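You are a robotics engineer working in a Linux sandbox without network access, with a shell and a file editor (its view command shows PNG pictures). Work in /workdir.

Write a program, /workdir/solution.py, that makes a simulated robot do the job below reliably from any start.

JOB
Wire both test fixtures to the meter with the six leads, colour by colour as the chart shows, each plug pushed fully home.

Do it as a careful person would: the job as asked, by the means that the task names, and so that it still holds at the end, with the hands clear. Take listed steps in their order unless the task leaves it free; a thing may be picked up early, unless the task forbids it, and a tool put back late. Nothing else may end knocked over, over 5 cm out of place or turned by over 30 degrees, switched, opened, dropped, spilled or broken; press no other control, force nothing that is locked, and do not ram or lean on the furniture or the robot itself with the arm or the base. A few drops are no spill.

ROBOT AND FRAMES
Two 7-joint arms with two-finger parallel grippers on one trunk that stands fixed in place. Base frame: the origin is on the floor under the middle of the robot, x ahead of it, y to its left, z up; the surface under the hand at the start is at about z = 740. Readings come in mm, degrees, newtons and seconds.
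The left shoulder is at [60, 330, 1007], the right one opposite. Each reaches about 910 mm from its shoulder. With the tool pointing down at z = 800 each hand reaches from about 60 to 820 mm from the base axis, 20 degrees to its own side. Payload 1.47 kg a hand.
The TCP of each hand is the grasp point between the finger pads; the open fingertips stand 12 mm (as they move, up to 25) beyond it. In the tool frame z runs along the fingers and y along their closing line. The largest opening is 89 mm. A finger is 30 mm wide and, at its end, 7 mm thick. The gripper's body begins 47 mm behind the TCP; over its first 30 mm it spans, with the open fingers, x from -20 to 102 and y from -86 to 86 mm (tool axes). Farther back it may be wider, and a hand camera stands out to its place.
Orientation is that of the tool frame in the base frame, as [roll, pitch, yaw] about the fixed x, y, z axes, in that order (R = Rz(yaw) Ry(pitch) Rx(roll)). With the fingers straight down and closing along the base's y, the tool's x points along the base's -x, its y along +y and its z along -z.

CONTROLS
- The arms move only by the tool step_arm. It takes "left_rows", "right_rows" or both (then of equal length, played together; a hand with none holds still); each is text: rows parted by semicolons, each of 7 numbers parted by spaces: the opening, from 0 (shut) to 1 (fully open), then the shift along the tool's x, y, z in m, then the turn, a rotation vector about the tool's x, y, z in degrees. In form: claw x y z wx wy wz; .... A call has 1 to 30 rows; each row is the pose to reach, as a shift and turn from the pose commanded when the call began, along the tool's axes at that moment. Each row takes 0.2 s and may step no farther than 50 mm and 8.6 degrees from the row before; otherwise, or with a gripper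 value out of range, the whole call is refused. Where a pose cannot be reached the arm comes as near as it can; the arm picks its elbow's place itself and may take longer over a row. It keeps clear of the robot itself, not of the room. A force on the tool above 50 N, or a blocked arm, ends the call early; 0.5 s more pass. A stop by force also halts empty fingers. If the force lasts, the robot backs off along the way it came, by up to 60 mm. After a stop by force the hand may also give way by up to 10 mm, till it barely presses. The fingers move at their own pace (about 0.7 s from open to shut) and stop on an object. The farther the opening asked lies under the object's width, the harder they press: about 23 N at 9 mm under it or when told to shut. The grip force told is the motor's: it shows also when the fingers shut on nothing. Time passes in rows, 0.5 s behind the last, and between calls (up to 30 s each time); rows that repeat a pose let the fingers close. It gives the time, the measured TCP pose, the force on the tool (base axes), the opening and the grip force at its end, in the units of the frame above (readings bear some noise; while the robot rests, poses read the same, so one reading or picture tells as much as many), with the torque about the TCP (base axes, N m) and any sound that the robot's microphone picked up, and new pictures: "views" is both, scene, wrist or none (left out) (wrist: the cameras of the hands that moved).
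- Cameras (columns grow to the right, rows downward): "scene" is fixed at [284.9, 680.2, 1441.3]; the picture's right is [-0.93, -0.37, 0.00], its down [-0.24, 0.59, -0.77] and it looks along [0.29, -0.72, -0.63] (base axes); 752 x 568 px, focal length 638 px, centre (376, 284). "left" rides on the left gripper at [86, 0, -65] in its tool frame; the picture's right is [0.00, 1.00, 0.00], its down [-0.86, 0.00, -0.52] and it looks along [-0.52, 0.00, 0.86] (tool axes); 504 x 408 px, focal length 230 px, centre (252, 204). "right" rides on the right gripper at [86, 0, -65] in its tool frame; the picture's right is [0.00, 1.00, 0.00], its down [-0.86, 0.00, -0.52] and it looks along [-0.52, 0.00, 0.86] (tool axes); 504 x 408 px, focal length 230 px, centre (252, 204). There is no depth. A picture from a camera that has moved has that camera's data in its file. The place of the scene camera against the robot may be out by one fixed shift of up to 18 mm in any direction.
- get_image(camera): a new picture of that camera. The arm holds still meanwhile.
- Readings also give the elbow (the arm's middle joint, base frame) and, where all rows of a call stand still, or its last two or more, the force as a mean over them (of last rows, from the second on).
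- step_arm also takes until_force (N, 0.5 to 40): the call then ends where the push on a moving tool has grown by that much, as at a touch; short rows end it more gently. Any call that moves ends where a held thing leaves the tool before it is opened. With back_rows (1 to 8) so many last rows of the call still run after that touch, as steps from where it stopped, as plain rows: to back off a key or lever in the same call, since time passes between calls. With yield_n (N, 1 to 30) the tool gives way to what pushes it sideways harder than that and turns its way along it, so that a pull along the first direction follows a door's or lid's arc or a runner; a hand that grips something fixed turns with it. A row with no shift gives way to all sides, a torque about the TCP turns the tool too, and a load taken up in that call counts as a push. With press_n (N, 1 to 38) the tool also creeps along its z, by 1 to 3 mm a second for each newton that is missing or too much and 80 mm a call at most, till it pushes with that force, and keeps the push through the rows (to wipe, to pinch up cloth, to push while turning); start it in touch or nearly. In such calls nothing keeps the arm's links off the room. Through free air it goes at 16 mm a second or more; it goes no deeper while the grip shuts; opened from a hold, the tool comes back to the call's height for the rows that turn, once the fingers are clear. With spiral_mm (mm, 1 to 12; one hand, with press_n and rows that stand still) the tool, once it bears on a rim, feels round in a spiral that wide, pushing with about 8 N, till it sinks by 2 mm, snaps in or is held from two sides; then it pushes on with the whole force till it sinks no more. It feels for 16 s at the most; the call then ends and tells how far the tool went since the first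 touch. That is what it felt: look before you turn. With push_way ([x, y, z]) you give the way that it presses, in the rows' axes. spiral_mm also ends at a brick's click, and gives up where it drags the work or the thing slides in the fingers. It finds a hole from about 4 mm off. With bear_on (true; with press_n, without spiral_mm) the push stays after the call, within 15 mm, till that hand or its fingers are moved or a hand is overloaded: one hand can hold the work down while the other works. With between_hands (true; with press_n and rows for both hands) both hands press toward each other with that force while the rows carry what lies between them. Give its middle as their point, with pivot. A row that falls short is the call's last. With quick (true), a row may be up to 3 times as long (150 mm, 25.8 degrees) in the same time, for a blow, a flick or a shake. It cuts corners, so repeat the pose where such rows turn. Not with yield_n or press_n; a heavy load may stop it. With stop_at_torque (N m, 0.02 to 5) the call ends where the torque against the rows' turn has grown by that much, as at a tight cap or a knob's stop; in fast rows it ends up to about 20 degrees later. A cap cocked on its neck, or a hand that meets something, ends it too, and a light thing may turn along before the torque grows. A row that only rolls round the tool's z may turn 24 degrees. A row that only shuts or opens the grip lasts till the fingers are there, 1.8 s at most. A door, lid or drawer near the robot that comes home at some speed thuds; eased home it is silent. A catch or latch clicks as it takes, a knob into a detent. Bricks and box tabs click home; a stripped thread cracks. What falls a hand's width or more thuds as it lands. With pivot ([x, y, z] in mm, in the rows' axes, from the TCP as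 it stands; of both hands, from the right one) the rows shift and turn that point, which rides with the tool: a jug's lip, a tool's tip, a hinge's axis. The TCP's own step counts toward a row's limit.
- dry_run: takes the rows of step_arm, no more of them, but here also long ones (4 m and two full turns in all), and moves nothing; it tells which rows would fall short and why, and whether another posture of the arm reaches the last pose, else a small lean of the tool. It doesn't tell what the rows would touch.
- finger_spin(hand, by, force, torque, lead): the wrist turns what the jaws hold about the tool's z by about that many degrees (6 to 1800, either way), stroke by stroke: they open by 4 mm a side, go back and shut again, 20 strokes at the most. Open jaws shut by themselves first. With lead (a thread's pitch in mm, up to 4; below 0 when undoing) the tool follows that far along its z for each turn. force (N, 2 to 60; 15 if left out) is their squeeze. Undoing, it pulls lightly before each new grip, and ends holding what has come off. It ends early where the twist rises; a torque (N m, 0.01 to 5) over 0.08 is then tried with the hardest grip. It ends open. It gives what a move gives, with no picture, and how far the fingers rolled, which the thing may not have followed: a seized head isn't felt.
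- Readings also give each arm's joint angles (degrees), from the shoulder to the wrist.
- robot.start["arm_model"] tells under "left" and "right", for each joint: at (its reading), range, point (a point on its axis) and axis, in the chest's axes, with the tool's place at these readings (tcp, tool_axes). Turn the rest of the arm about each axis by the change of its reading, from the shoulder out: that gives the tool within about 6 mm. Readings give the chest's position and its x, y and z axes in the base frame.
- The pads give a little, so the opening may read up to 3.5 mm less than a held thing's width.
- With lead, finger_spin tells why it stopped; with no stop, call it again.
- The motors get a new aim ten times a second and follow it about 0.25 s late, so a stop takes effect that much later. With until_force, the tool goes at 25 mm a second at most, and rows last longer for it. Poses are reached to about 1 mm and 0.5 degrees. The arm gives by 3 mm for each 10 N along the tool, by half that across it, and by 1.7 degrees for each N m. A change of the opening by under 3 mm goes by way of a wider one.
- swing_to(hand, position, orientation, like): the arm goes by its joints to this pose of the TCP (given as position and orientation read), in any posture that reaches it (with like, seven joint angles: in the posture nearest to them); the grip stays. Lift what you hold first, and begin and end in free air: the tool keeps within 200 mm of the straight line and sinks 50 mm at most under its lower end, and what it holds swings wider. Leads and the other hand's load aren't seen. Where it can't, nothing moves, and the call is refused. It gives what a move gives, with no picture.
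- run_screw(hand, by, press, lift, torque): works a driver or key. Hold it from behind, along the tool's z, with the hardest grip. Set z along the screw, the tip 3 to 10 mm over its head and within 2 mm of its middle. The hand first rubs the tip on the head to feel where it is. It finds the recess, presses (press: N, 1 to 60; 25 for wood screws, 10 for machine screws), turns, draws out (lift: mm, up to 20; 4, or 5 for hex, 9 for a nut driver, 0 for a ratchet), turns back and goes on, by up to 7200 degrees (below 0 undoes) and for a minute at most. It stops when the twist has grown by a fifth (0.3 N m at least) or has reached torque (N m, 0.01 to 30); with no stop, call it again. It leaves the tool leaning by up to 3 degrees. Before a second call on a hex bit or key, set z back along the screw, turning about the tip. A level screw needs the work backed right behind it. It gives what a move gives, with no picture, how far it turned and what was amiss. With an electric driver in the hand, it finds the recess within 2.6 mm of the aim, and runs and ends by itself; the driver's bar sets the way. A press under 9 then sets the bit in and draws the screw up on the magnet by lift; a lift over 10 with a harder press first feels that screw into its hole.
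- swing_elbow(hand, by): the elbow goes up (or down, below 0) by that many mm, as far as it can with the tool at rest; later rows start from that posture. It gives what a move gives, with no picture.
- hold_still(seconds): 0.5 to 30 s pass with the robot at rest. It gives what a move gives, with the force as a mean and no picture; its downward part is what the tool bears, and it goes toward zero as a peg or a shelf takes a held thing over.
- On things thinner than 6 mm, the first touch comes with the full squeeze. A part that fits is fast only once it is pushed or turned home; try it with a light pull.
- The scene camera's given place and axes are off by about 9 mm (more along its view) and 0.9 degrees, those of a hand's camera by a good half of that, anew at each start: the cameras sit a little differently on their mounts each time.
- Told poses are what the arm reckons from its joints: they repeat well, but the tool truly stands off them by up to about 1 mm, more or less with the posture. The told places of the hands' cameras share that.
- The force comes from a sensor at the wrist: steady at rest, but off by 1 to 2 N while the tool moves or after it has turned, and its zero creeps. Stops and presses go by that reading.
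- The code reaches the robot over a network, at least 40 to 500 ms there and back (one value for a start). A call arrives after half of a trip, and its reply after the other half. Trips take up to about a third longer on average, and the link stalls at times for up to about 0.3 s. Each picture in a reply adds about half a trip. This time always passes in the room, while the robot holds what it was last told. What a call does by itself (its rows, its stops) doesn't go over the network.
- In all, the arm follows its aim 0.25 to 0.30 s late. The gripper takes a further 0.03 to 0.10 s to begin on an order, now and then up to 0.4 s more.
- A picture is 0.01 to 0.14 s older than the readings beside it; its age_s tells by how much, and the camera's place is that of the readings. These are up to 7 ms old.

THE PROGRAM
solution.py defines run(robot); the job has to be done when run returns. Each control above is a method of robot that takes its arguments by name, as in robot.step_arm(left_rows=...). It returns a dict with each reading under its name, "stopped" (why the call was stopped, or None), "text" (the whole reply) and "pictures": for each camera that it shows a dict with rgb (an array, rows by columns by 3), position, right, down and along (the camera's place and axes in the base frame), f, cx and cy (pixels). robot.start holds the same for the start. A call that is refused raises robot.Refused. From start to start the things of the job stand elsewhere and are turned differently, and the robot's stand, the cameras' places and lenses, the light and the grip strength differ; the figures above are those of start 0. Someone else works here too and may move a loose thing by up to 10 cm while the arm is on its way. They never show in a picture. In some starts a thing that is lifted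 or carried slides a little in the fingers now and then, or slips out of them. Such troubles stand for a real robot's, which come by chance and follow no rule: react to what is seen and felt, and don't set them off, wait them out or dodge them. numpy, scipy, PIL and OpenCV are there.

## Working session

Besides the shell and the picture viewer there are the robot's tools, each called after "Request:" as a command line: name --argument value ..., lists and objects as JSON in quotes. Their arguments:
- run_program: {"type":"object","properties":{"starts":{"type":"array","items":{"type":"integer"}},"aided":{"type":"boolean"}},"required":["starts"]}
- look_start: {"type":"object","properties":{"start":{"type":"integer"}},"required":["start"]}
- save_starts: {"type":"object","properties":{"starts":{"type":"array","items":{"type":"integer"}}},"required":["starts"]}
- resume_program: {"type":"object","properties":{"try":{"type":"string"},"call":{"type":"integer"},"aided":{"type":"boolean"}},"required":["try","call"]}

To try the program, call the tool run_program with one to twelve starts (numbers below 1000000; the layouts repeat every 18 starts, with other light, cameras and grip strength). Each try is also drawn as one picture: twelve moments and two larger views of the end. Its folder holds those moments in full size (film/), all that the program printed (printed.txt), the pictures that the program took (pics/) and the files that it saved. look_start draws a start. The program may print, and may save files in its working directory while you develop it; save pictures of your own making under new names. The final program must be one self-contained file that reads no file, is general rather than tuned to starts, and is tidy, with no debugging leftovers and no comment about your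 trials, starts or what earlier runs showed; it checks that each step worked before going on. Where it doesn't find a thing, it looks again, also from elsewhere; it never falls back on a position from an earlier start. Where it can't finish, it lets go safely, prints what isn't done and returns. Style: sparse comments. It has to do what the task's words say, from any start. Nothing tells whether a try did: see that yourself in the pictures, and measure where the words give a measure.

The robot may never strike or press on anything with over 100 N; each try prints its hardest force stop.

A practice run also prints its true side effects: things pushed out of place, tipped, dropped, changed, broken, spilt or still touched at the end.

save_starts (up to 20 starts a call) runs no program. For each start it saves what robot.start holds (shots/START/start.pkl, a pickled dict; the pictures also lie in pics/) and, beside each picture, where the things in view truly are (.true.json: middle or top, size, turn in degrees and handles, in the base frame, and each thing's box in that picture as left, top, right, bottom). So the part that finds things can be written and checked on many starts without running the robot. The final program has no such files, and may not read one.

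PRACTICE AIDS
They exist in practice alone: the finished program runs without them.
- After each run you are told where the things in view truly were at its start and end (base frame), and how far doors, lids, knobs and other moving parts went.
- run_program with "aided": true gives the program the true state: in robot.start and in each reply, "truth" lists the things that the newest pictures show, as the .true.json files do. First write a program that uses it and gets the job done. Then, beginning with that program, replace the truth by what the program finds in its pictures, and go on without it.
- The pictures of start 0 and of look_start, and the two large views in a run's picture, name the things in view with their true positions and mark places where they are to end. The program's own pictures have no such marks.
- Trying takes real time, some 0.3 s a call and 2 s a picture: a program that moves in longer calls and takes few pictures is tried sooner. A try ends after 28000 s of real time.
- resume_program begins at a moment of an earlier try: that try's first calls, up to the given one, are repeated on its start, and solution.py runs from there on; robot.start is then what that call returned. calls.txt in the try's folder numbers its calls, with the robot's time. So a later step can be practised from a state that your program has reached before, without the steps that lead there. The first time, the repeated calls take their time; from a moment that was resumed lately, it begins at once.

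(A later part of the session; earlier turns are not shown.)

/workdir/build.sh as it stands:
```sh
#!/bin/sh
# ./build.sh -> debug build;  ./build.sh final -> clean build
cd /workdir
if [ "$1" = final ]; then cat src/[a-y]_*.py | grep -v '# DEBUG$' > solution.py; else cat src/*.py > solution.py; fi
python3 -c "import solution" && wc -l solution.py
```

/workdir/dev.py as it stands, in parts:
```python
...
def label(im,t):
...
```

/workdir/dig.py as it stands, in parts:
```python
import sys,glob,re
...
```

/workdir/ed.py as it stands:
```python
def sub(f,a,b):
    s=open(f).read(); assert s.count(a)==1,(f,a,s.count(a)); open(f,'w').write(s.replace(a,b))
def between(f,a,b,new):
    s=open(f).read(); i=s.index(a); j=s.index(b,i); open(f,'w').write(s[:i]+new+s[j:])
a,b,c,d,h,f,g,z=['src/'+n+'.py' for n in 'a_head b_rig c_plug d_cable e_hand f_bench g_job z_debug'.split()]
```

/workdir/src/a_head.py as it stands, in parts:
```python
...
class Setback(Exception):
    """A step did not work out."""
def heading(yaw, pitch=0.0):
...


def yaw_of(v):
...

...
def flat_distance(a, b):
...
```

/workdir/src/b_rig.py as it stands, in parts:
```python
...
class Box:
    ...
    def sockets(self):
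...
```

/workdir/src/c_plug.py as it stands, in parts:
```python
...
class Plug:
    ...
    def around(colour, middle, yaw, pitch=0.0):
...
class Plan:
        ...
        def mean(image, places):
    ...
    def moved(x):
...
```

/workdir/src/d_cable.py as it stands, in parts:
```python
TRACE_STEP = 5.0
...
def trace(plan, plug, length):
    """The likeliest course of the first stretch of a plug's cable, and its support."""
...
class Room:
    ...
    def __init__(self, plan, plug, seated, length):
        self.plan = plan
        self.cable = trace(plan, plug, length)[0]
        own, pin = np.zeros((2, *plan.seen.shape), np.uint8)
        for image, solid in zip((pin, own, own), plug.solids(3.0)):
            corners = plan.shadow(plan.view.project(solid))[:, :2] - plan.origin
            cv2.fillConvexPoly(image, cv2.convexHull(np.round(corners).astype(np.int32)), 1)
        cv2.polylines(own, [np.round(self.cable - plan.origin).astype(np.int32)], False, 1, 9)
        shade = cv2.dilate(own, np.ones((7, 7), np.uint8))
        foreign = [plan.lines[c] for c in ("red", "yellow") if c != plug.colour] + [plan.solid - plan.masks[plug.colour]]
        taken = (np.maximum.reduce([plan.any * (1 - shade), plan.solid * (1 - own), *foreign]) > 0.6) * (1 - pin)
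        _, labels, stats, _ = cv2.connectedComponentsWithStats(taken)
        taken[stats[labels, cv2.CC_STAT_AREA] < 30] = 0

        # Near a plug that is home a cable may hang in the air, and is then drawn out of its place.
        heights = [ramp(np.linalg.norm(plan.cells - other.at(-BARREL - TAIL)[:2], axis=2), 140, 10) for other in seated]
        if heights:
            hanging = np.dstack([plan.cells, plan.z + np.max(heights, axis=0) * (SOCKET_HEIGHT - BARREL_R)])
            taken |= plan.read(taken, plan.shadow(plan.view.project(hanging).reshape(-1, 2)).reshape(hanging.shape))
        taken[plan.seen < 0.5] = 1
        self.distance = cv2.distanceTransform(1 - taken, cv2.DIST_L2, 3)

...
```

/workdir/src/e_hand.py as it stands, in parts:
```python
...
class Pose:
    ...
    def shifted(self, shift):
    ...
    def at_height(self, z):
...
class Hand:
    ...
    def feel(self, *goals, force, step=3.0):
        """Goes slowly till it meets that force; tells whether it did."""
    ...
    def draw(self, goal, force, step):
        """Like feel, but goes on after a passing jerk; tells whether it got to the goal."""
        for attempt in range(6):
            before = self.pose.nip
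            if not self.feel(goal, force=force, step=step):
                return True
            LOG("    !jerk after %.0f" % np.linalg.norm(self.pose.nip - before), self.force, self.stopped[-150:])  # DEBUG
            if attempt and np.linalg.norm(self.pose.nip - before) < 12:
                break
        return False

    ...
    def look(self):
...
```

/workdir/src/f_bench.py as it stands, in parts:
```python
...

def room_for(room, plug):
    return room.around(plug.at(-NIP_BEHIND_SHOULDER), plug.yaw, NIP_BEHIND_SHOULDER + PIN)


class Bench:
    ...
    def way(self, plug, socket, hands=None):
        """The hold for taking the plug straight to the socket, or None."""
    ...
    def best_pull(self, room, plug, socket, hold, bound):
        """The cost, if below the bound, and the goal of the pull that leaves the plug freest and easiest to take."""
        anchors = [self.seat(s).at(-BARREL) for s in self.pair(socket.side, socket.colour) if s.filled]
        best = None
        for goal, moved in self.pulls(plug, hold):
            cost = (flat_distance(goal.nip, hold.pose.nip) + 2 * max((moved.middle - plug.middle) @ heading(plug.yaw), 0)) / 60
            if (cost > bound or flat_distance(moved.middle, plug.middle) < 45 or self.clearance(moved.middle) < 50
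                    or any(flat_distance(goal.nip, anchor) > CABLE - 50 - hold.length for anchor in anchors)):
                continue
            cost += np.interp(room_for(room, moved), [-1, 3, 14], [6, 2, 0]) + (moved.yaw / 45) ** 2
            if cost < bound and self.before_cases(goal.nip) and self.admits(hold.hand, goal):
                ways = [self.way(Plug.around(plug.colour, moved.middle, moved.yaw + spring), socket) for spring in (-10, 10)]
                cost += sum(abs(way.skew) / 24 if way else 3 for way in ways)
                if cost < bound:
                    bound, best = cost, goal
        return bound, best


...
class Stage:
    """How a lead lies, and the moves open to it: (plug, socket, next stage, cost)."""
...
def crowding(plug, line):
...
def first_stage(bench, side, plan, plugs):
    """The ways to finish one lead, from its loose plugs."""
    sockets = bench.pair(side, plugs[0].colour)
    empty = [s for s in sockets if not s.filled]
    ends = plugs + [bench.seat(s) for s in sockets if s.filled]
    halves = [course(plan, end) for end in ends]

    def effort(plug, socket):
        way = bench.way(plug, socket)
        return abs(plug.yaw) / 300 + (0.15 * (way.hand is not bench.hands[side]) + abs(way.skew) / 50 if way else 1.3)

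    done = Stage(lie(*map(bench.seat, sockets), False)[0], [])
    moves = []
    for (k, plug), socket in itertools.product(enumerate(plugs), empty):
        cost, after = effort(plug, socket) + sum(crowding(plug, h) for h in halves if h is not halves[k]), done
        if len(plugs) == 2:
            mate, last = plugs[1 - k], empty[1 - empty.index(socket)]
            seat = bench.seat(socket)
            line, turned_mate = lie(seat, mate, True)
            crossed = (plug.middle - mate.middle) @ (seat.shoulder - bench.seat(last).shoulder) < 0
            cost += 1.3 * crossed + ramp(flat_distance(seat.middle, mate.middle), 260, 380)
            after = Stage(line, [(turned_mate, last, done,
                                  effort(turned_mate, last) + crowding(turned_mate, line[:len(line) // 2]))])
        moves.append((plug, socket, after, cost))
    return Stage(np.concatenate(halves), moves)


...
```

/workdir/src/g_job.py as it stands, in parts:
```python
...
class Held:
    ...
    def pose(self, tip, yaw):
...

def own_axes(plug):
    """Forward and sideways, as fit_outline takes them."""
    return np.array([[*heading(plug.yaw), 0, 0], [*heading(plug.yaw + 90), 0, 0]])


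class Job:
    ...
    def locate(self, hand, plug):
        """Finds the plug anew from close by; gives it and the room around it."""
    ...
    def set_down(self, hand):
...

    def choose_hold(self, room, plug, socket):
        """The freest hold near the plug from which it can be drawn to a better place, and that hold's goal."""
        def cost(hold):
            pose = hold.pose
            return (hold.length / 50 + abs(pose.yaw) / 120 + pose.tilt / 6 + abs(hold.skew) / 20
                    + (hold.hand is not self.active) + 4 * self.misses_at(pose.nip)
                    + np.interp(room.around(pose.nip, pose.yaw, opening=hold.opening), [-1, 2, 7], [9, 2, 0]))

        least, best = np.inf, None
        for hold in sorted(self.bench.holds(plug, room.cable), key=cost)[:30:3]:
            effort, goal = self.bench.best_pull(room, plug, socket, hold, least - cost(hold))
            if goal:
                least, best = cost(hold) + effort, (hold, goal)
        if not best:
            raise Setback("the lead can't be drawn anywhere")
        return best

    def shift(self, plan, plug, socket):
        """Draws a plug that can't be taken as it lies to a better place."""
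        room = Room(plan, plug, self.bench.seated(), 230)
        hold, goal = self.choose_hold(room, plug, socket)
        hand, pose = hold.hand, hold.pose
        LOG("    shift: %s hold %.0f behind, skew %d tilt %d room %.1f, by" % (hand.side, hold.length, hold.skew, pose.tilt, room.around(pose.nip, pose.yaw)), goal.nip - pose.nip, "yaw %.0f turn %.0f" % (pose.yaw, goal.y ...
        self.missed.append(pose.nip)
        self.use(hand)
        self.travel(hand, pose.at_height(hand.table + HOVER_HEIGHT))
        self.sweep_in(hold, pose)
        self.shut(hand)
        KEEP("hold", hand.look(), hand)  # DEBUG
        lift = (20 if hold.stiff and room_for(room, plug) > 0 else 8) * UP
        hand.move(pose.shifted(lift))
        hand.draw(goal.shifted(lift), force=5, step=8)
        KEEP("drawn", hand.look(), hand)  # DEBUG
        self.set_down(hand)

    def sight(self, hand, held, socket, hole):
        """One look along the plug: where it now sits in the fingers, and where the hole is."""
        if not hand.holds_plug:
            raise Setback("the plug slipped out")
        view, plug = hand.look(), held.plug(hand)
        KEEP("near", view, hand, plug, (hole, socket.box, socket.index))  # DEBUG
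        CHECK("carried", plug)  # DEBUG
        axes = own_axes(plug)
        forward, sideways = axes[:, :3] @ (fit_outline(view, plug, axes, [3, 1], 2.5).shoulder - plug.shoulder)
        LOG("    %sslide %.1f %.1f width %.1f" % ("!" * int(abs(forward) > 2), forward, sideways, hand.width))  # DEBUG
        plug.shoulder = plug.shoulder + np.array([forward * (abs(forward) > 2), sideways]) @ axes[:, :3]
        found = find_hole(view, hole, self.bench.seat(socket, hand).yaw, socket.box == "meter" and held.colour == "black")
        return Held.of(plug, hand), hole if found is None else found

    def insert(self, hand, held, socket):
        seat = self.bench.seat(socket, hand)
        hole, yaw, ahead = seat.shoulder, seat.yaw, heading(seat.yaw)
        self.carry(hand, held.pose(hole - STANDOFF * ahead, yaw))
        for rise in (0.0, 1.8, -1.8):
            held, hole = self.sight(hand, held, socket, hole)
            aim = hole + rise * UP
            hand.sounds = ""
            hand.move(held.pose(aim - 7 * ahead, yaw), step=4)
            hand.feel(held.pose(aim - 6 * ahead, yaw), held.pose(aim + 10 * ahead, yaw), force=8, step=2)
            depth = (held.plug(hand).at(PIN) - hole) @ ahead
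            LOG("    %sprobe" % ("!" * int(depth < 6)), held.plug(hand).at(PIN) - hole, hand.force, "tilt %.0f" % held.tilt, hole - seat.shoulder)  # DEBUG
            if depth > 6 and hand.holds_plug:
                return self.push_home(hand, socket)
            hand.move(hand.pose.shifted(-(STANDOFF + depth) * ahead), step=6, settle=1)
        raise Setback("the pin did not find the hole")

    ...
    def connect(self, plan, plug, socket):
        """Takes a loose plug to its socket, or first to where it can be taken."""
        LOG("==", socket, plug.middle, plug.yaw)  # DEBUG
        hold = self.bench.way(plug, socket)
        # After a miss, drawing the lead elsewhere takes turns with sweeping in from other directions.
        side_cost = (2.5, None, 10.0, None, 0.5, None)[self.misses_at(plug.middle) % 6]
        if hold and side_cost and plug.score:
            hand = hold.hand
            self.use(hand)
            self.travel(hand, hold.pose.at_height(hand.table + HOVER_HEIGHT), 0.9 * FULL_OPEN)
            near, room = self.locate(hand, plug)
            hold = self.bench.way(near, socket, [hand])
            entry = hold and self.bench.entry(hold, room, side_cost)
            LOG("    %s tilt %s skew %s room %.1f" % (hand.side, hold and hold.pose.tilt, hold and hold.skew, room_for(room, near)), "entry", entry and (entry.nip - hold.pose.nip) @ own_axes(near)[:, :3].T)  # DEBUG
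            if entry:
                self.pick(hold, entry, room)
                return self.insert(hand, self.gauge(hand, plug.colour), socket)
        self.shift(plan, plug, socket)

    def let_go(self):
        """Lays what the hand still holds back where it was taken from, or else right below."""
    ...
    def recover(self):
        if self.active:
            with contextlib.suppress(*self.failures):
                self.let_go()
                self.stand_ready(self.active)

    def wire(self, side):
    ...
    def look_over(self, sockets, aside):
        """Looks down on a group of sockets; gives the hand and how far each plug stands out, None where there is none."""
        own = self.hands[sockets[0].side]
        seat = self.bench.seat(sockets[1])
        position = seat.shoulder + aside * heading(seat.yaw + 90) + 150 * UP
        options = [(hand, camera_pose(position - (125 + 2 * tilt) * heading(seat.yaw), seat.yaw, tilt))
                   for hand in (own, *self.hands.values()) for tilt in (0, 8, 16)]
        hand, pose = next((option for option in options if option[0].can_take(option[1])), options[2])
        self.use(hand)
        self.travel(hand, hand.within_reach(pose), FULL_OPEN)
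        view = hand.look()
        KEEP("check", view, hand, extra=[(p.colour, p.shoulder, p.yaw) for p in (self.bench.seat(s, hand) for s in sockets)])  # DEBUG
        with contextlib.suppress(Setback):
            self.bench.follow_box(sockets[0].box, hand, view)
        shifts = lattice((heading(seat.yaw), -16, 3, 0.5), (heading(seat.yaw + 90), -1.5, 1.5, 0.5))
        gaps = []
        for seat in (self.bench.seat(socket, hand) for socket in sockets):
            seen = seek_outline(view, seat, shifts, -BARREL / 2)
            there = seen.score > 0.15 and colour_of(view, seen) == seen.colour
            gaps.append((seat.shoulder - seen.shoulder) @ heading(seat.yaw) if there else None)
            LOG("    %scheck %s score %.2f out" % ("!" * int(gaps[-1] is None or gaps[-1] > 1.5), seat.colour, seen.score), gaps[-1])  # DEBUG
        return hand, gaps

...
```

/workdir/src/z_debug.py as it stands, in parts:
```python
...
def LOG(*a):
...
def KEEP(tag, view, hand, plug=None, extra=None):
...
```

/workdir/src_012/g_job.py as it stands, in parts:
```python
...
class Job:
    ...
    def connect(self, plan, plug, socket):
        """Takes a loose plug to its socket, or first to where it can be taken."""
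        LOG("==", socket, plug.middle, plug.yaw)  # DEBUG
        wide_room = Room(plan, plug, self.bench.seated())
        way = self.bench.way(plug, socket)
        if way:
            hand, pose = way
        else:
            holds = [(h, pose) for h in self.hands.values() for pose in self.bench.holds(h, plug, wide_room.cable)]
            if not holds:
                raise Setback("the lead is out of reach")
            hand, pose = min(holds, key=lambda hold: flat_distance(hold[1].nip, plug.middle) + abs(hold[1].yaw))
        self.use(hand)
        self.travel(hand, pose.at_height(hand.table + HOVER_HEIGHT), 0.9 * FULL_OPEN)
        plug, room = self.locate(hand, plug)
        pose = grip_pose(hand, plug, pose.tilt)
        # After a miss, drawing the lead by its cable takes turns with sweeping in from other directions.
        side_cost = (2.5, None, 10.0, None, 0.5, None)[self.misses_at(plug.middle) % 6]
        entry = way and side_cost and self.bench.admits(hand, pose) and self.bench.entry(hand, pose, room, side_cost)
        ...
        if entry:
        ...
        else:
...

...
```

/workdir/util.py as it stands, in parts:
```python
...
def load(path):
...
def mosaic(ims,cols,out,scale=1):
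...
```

```bash
cd /workdir; python3 dig.py '014*' x | cut -c1-190 | head -90; python3 - <<'E'
from dev import *
last=None
for f in sorted(glob.glob('runs/014_start8/v*.pkl')):
    d=pickle.load(open(f,'rb'))
    T=[(t['name'][0],t['centre'],t['yaw']) for t in d['truth'] if 'yellow plug' in t['name'] and t['centre'][2]>778 and t['centre'][1]>-10 and t['centre'][0]>580]
    if T and T!=last: print(os.path.basename(f),T);last=T
E
grep -h -A1 swing runs/014_start8/log.txt | cut -c1-100 | grep -v '^--' | head -24
```

```text
##### runs/014_start19
[89 154] == yellow plug at fixture B1 [ 536.5 -198.8 746.8] 35.0
[91 158] right tilt 6 skew 0 room -1.0 entry [-36. 0.]
    t0.9    t0.7    w12.7[107 189] !probe [ 3.5 -0.5 -0.2] [ 0.5 -0.9 1.6] tilt 6 [-0.6 -0.2 0. ]

##### runs/014_start22
[71 129] == yellow plug at fixture B1 [540. -80.8 746.8] -20.0
[73 134] right tilt 6 skew 0 room 21.2 entry [0. 0.]
    t0.5    w12.8[85 159] !probe [ 3.9 -0.3 0.5] [-1.2 -0.3 0.8] tilt 6 [-1.2 0.4 0. ]

[94 172] == yellow plug at meter B [568.8 -14.8 746.8] -15.0
[94 172] shift: right hold 50 behind, skew 0 tilt 1 room -1.0, by [-12.4 -34.2 0. ] yaw -6 turn -15
    t3.4    w3.2[108 193] !check black score 0.03 out None
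[110 196] !check black score 0.07 out None
[110 196] !check yellow score 0.01 out None

[213 398] == black plug at meter A [573.8 20.5 746.3] 65.0
[213 398] shift: left hold 150 behind, skew 0 tilt 1 room 9.5, by [-53. 145.7 0. ] yaw 94 turn 0
    t1.4    w2.4[228 429] !check red score 0.01 out None
[230 432] !check red score 0.00 out None
[230 432] !check black score 0.04 out None
[230 432] !check yellow score 0.02 out None

[290 544] == black plug at meter A [484. 13.8 746.3] -55.0
[290 544] shift: left hold 45 behind, skew 0 tilt 1 room 22.3, by [-34.2 55. 0. ] yaw -51 turn 2
    t1.3    w3.2[307 573] !check black score 0.05 out None

##### runs/014_start28
[51 91] == red plug at fixture B3 [ 563. -277. 746.6] 25.0
[53 96] right tilt 6 skew 0 room 5.5 entry [0. 0.]
    t0.1    w12.9[65 119] !probe [ 1.9 -0.2 0.6] [-0.4 -0.1 0.7] tilt 6 [-0.6 0.1 0. ]

##### runs/014_start8
[213 358] == black plug at fixture A2 [562.5 -91.8 747.5] -20.0
[215 362] left tilt 6 skew 0 room 3.2 entry [0. 0.]
    t-0.2    w12.7[227 386] !probe [ 3.8 -0.1 0.1] [-1.4 0.6 0.4] tilt 6 [ 0.3 -0.9 0. ]

[259 437] == red plug at meter A [577.5 130.2 747.5] 65.0
[261 440] left tilt None skew None room 22.7 entry None
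[261 440] shift: left hold 135 behind, skew 0 tilt 1 room 9.2, by [-55. 95.3 0. ] yaw 32 turn 0
    t0.1    w2.5[270 454] !jerk after 30 [ 2.4 -0.1 -0.3] row 5 (left hand): the force on the tool changed by as much as was asked; the commanded pose now lies on the row's line, as far 
[271 456] !jerk after 9 [ 3.6 -0.3 0.6] row 3 (left hand): the force on the tool changed by as much as was asked; the commanded pose now lies on the row's line, as far al
[275 460] !move left [480.9 66.3 801.2] 32 2 err 4.1 0.0 [ 0. -0.1 0.1] None [-31.7, 40.6, 71.0, 119.7, -50.2, 56.1, -81.5]
[277 462] !box A [ 3.2 -2.1 0. ] 1.3
[279 465] !check red score 0.00 out None

[281 467] == red plug at meter A [580.5 132.8 747.5] 65.0
[283 471] left tilt None skew None room 23.7 entry None
[283 471] shift: left hold 95 behind, skew 0 tilt 1 room 1.4, by [-90. 107.2 0. ] yaw 60 turn 0
    t0.1    w2.5[292 488] !jerk after 105 [ 2. -1.6 0.6] row 15 (left hand): the force on the tool changed by as much as was asked; the commanded pose now lies on the row's line, as far 
[293 490] !jerk after 5 [ 3.1 -2.3 0.6] row 3 (left hand): the force on the tool changed by as much as was asked; the commanded pose now lies on the row's line, as far al
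[299 496] !box A [-34.3 29.4 0. ] -11.9
[301 501] !check red score 0.00 out None

v202_near.pkl [('y', [600.0, 6.0, 782.0], -80.0)]
v209_over.pkl [('y', [632.0, 11.0, 782.0], -80.0)]
v236_over.pkl [('y', [635.0, 10.0, 782.0], -79.0)]
v299_check.pkl [('y', [594.0, 40.0, 782.0], -91.0)]
[1 2]     swing right [-67.8, -41.9, 39.1, 128.9, 25.1, 86.4, 171.7]
[2 8]        to [-116.1, 56.1, 132.8, 126.8, -37.9, 96.9, -122.3] None
[3 10]     swing left [23.3, 4.9, 9.8, 108.4, -0.9, 66.7, -146.7]
[4 12]        to [-38.9, 47.1, 96.2, 104.5, -46.9, 84.7, -114.0] None
[188 320]     swing left [-17.0, 27.8, 68.3, 95.3, -20.1, 80.0, -125.5]
[189 322]        to [-23.5, 48.3, 89.2, 93.9, -40.9, 89.8, -111.4] None
```

```bash
cd /workdir && awk '($1>=221 && $1<=236)||($1>=266 && $1<=276)||($1>=286 && $1<=299)' runs/014_start8/joints.txt; sed -n '/^\[213 /,/^\[236 /p' runs/014_start8/log.txt | cut -c1-150 | tail -16;  python3 - <<'E'
from dev import *
fs=[f for f in sorted(glob.glob('runs/014_start8/v*.pkl')) if 259<=int(os.path.basename(f)[1:4])<=299 and not re.search('v27[79]',f)]
ims=[label(v.rgb[::-1,::-1][:340,50:-50]*1.3,v.name) for v in map(kept,fs)]
mosaic(ims,5,'tmp/a.png',.85)
E
```

```text
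221 371 l 559 -91 765 -19 6 | -2 67 66 83 -68 68 -125 | 1
223 381 l 585 39 779 9 7 | -19 58 66 97 -64 65 -104 | 1
224 382 l 583 39 779 9 6 | -20 58 66 97 -64 64 -104 | 1
226 383 l 592 40 779 10 7 | -19 58 66 96 -64 64 -104 | 1
227 386 l 602 41 779 9 6 | -18 60 66 92 -64 67 -107 | 6
228 387 l 585 38 779 10 6 | -20 58 67 97 -65 65 -104 | 1
230 388 l 591 39 780 9 6 | -19 58 66 96 -65 65 -105 | 1
231 391 l 607 43 779 10 6 | -17 60 65 92 -64 67 -107 | 2
232 393 l 621 44 779 10 6 | -16 60 64 88 -63 66 -109 | 8
234 396 l 594 41 840 10 6 | -20 53 69 93 -58 70 -108 | 3
235 398 l 450 -2 962 0 -8 | -24 46 87 94 -38 88 -113 | 1
266 450 l 492 31 743 32 1 | -20 50 62 112 -57 54 -76 | 1
269 452 l 491 30 750 32 1 | -20 50 63 112 -56 56 -77 | 1
270 454 l 480 58 751 32 2 | -26 46 64 118 -57 53 -78 | 81
271 456 l 479 67 753 32 2 | -28 45 65 120 -57 52 -78 | 73
273 457 l 480 66 744 32 2 | -26 46 63 119 -57 52 -78 | 2
275 460 l 478 67 799 32 2 | -32 41 71 120 -50 56 -82 | 4
276 462 l 597 41 843 10 0 | -16 55 67 85 -51 75 -114 | 1
286 478 l 536 44 756 60 1 | -17 49 58 105 -52 56 -57 | 1
287 480 l 537 44 742 60 1 | -16 51 56 104 -52 56 -57 | 5
288 481 l 537 45 743 60 1 | -16 50 56 104 -52 56 -57 | 1
291 483 l 537 46 749 60 1 | -16 50 56 104 -51 56 -57 | 1
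292 488 l 469 126 750 59 1 | -37 37 64 128 -52 45 -58 | 34
293 490 l 465 129 750 59 1 | -37 37 64 129 -51 46 -58 | 30
295 491 l 466 128 745 60 1 | -36 38 63 128 -52 46 -57 | 2
297 493 l 465 128 801 60 1 | -44 32 74 129 -43 50 -63 | 0
298 496 l 600 40 842 11 0 | -15 55 66 84 -51 75 -113 | 2
[213 358] == black plug at fixture A2 [562.5 -91.8 747.5] -20.0
[215 362]     hover [567.4 -93.6 747.5] yaw -19.1 pitch 0.0 score 1.00 | est-true [ 1.4 -1.6  0.5] yaw -0.1 truetilt 90
[215 362]     left tilt 6 skew 0 room 3.2 entry [0. 0.]
[218 368]     touch at -0.2
[220 370]     width 12.7
[222 371]     grip [569.2 -93.7 769.2] yaw -18.9 pitch 0.0 score 0.76 | est-true [ 3.2 -1.7  1.2] yaw 0.1 truetilt 89
[225 382]     carried [594.3  40.9 783.2] yaw 9.4 pitch -0.3 score 0.00 | est-true [3.3 0.9 1.2] yaw 0.4 truetilt 89
[225 382]     slide -1.1 -0.8 width 12.7
[225 382]       hole score 0.93
[227 386]     !probe [ 3.8 -0.1  0.1] [-1.4  0.6  0.4] tilt 6 [ 0.3 -0.9  0. ]
[229 387]     carried [596.1  39.5 783.1] yaw 9.5 pitch -0.2 score 0.00 | est-true [ 3.1 -0.5  1.1] yaw 0.5 truetilt 89
[229 387]     slide -1.8 0.2 width 12.7
[229 387]       hole score 0.92
[231 391]     probe [8.5 2.  0.3] [-3.   0.  -1.3] tilt 6 [ 0.1 -0.8  0. ]
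[232 393]     push [-14.9  -4.   -4.3] [ 2.  -3.4 -3.9] snap
[236 398]   seen r(542,191,65|0.97)
```

View /workdir/tmp/a.png

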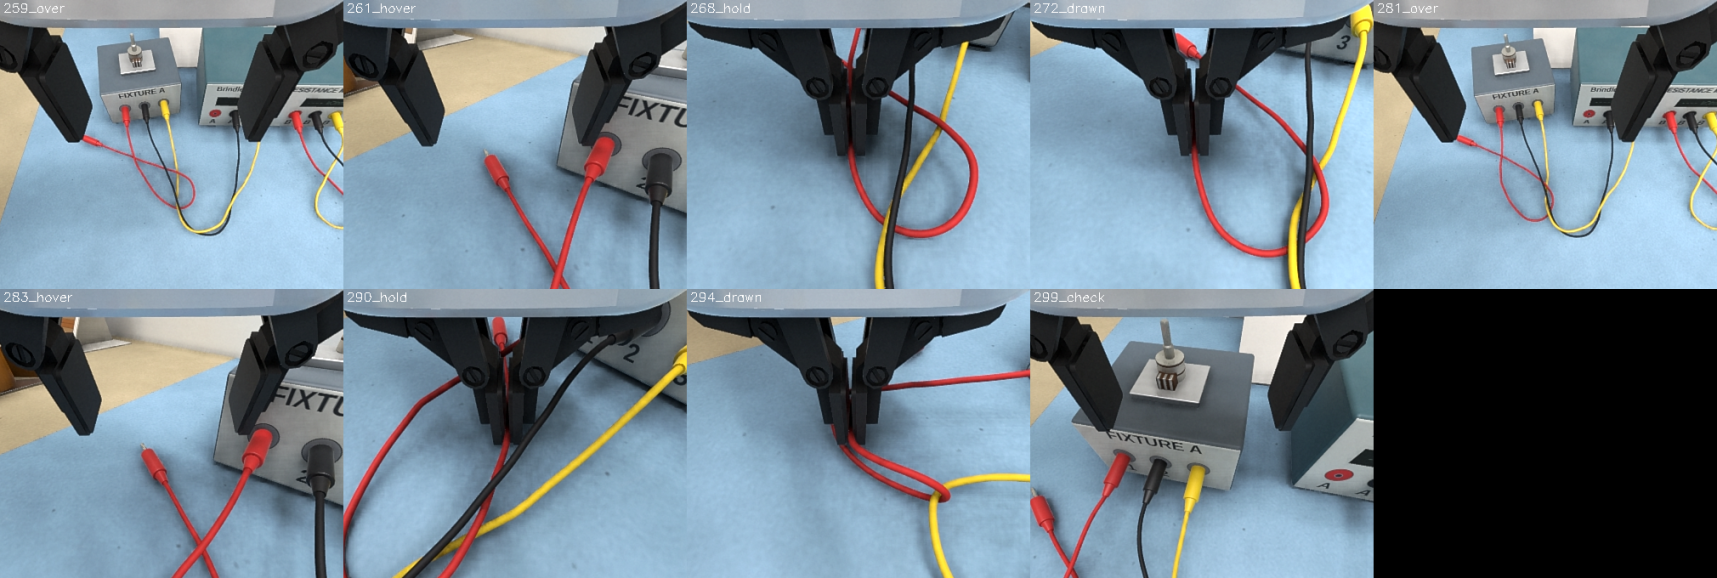

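```bash
cd /workdir && sed -n '/^\[190 /,/^\[259 /p' runs/014_start8/log.txt | grep "seen\|plan\|entry" | cut -c1-170; python3 - <<'E'
import glob,re,numpy as np
np.set_printoptions(precision=1,suppress=True,linewidth=200)
D=[];G=[];C=[]
for f in glob.glob('runs/01[034]*/log.txt'):
    for l in open(f):
        m=re.search(r'probe \[(.*?)\] \[(.*?)\]',l)
        if m: D.append(np.array((m.group(1)+' '+m.group(2)).split(),float))
        m=re.search(r'== (\w+)',l)
        if m: col=m.group(1)
        m=re.search(r' (grip|carried) .*yaw (\S+) pitch.*score (\S+) \| est-true \[(.*?)\]',l)
        if m:
            y=np.radians(float(m.group(2)));e=np.array(m.group(4).split(),float)[:2]@[np.cos(y),np.sin(y)]
            if m.group(1)=='grip':G.append((col,e,float(m.group(3))))
        m=re.search(r'slide (\S+) (\S+)',l)
        if m: C.append((col,e,float(m.group(1)),float(m.group(2))))
D=np.array(D);print(len(D),np.sort(D[:,0])[:30]);ok=D[D[:,0]>6];print(ok.mean(0),ok.std(0))
for c in('red','black','yellow'):
    g=np.array([x[1] for x in G if x[0]==c]);k=np.array([x[1:] for x in C if x[0]==c]);print(c,len(g),np.percentile(g,[0,5,50,95,100]),'after slide',np.percentile(k[:,0]+k[:,1],[0,5,50,95,100]),'lat',np.percentile(k[:,2],[0,5,50,95,100]))
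E
python3 top.py 014_start8:185-240,014_start22:90-112,014_start22:190-310 over 5 0.62 260
```

```text
[190 322]   seen r(542,195,35|0.64) r(572,137,35|0.63)
[190 322]   seen y(527,41,-10|0.99)
[190 322]   seen b(562,-92,-20|0.99)
[190 322]   plan y41>A2:0.60 r195>A0:1.20 b-92>A1:1.60 r137>m0:2.00
[192 325]     left tilt 6 skew 0 room 20.0 entry [0. 0.]
[209 353]   seen r(542,191,65|0.98)
[209 353]   seen b(562,-92,-20|1.00)
[211 355]   seen r(542,191,65|0.96)
[213 358]   seen r(541,190,65|0.98) r(589,150,80|0.97)
[213 358]   plan b-92>A1:0.55 r190>A0:0.63 r190>m0:3.23 r150>m0:3.25
[215 362]     left tilt 6 skew 0 room 3.2 entry [0. 0.]
[236 398]   seen r(542,191,65|0.97)
[238 400]   seen r(542,191,65|0.95)
[240 403]   seen r(541,190,65|0.98) r(589,150,80|0.97)
[240 403]   plan r190>A0:0.27 r190>m0:1.86 r150>m0:1.89 r150>A0:2.95
[242 407]     left tilt 6 skew 0 room 28.6 entry [0. 0.]
[259 437]   seen r(578,130,65|0.42)Traceback (most recent call last):
  File "<stdin>", line 15, in <module>
NameError: name 'e' is not defined. Did you mean: 're'?
```

View /workdir/tmp/a.png

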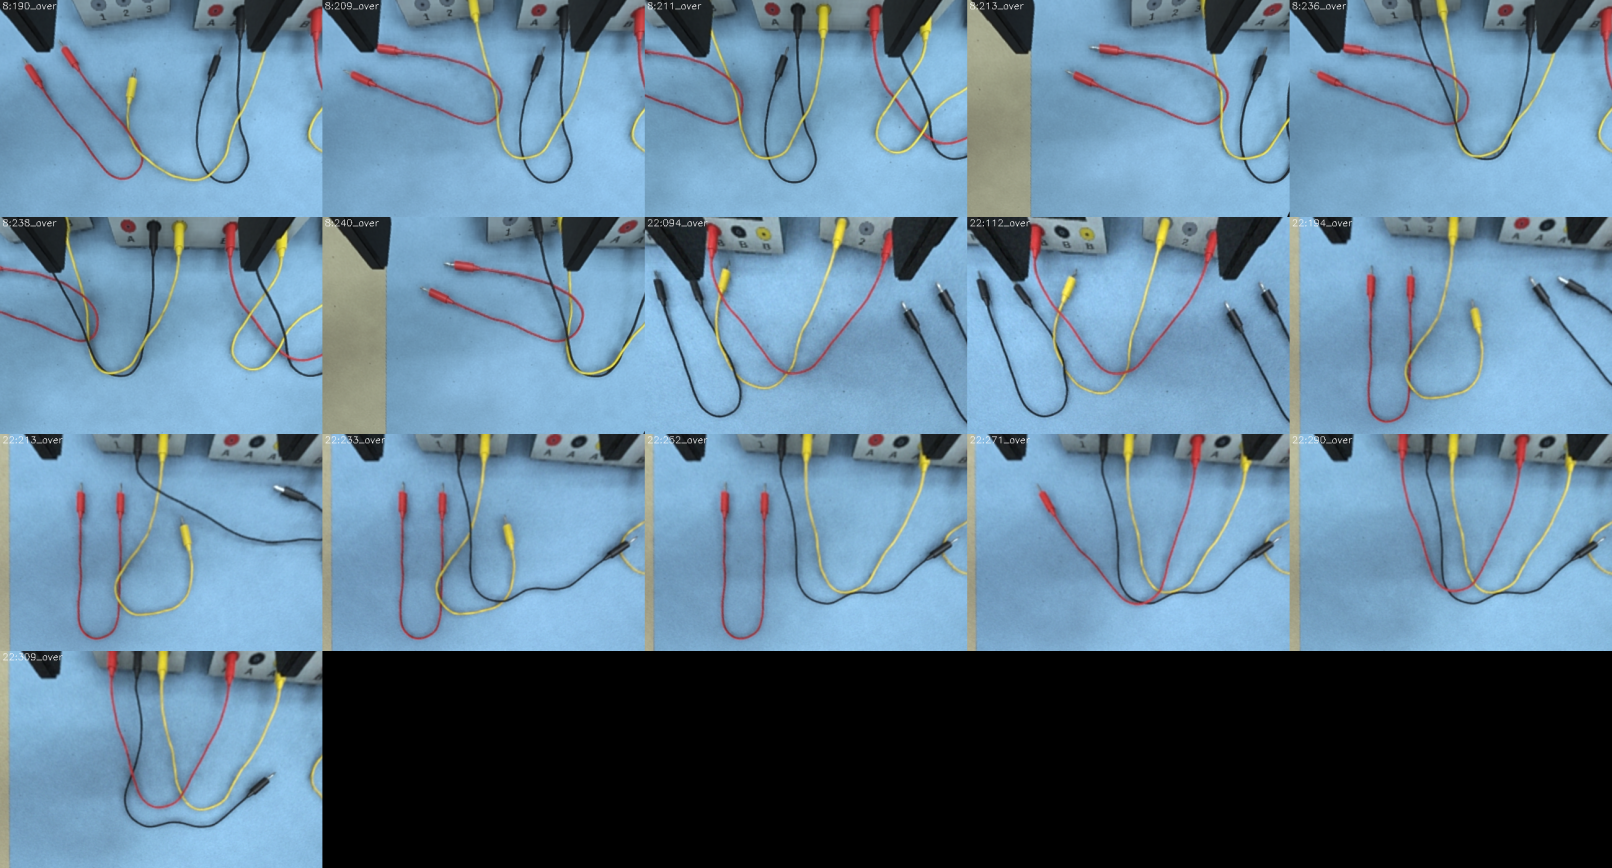

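```bash
cd /workdir && python3 - <<'E'
from ed import *
sub(d,"self.cable = trace(plan, plug, length)[0]","self.cable = trace(plan, plug, 1.7 * length)[0][:int(length / TRACE_STEP)]")
sub(f,'''            cost += np.interp(room_for(room, moved), [-1, 3, 14], [6, 2, 0]) + (moved.yaw / 45) ** 2
''','''            crossings = room.around(np.linspace(hold.pose.nip, goal.nip, 12)[3:], goal.yaw, opening=0) < 0
            cost += (np.interp(room_for(room, moved), [-1, 3, 14], [6, 2, 0]) + (moved.yaw / 45) ** 2
                     + np.maximum.accumulate(crossings).mean() * pull / 20)
''')
sub(f,'''            cost = (flat_distance(goal.nip, hold.pose.nip) + 2 * max(''','''            pull = flat_distance(goal.nip, hold.pose.nip)
            cost = (pull + 2 * max(''')
between(f,"            after = Stage(line,","        moves.append(",'''            later = (effort(turned_mate, last) + 2 * (not bench.way(mate, last))
                     + crowding(turned_mate, line[:len(line) // 2]))
            after = Stage(line, [(turned_mate, last, done, later)])
''')
between(g,"        hand.draw(goal.shifted(lift)","    def sight(",'''        if not hand.draw(goal.shifted(lift), force=5, step=8):
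            hand.feel(hand.pose.shifted(-20 * heading(yaw_of(goal.nip - pose.nip))), force=8, step=8)
        KEEP("drawn", hand.look(), hand)  # DEBUG
        self.set_down(hand)
        self.come_clear(hand)

''')
sub(g,'''    def choose_hold(''','''    def come_clear(self, hand):
        """Lifts the hand; if a cable hangs on the fingers, gives way toward its pull till it drops off."""
        z = hand.table + 200
        for _ in range(4):
            if hand.pose.nip[2] > z - 5 or not hand.feel(hand.pose.at_height(z), force=5, step=20):
                return
            LOG("    !snagged", hand.pose.nip, hand.force)  # DEBUG
            hand.feel(hand.pose.shifted(30 * heading(yaw_of(hand.force))), force=8, step=10)
        raise Setback("a cable hangs on the fingers")

    def choose_hold(''')
sub(g,'''                self.let_go()
                self.stand_ready''','''                self.let_go()
                self.come_clear(self.active)
                self.stand_ready''')
sub(g,'''            near, room = self.locate(hand, plug)
            hold = self.bench.way(near, socket, [hand])''','''            plug, room = self.locate(hand, plug)
            hold = self.bench.way(plug, socket, [hand])''')
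sub(g,"room_for(room, near)","room_for(room, plug)");sub(g,"own_axes(near)","own_axes(plug)")
sub(g,"held.pose(aim + 10 * ahead, yaw)","held.pose(aim + 12 * ahead, yaw)")
sub(g,"int(depth < 6)","int(depth < 10)");sub(g,"if depth > 6 and","if depth > 7.5 and")
sub(g,'''"!" * int(gaps[-1] is None or gaps[-1] > 1.5)''','''"!" * int(sockets[len(gaps) - 1].filled != (gaps[-1] is not None) or (gaps[-1] or 0) > 1.5)''')
sub(h,", self.stopped[-150:])",")")
E
cat > st.py <<'E'
import glob,re,sys,numpy as np
np.set_printoptions(precision=1,suppress=True,linewidth=200)
D=[];G=[];C=[];e=np.nan
for f in glob.glob('runs/%s/log.txt'%sys.argv[1]):
    for l in open(f):
        m=re.search(r'probe \[(.*?)\] \[(.*?)\]',l)
        if m: D.append(np.array((m.group(1)+' '+m.group(2)).split(),float))
        m=re.search(r'== (\w+)',l)
        if m: col=m.group(1);e=np.nan
        m=re.search(r' (grip|carried) .*?yaw (\S+) pitch.*score (\S+) \| est-true \[(.*?)\]',l)
        if m:
            y=np.radians(float(m.group(2)));e=np.array(m.group(4).split(),float)[:2]@[np.cos(y),np.sin(y)]
            if m.group(1)=='grip':G.append((col,e,float(m.group(3))))
        m=re.search(r'slide (\S+) (\S+)',l)
        if m and e==e: C.append((col,e,float(m.group(1)),float(m.group(2))))
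D=np.array(D);print(len(D),np.sort(D[:,0])[:30]);ok=D[D[:,0]>6];print(ok.mean(0),ok.std(0))
for c in('red','black','yellow') if G else ():
    g=np.array([x[1] for x in G if x[0]==c]);k=np.array([x[1:] for x in C if x[0]==c]);print(c,len(g),np.percentile(g,[0,5,50,95,100]),'after slide',np.percentile(k[:,0]+k[:,1],[0,5,50,95,100]),'lat',np.percentile(k[:,2],[0,5,50,95,100]))
E
python3 st.py '01[034]*'; ./build.sh
```

```text
155 [-1.3  0.2  0.6  1.   1.9  2.5  2.8  3.   3.5  3.7  3.8  3.8  3.9  7.5  7.6  8.   8.   8.   8.1  8.1  8.2  8.2  8.2  8.2  8.3  8.4  8.4  8.4  8.5  8.5]
[ 9.2  0.1  0.1 -2.4  0.1  0.3] [0.5 1.  0.5 0.5 1.  1.2]
red 24 [-1.7 -1.5  0.9  2.3  2.6] after slide [-2.  -0.9  1.   2.5  3. ] lat [-1.4 -1.   0.1  0.6  0.8]
black 48 [-1.6 -1.1  0.6  2.2  3.6] after slide [-1.6 -0.7  0.7  2.3  2.7] lat [-0.8 -0.7  0.   0.6  1.6]
yellow 48 [-1.2 -0.7  0.5  2.   2.4] after slide [-1.7 -1.3  0.5  1.7  2. ] lat [-0.6 -0.5  0.   0.5  1.2]
1641 solution.py
```

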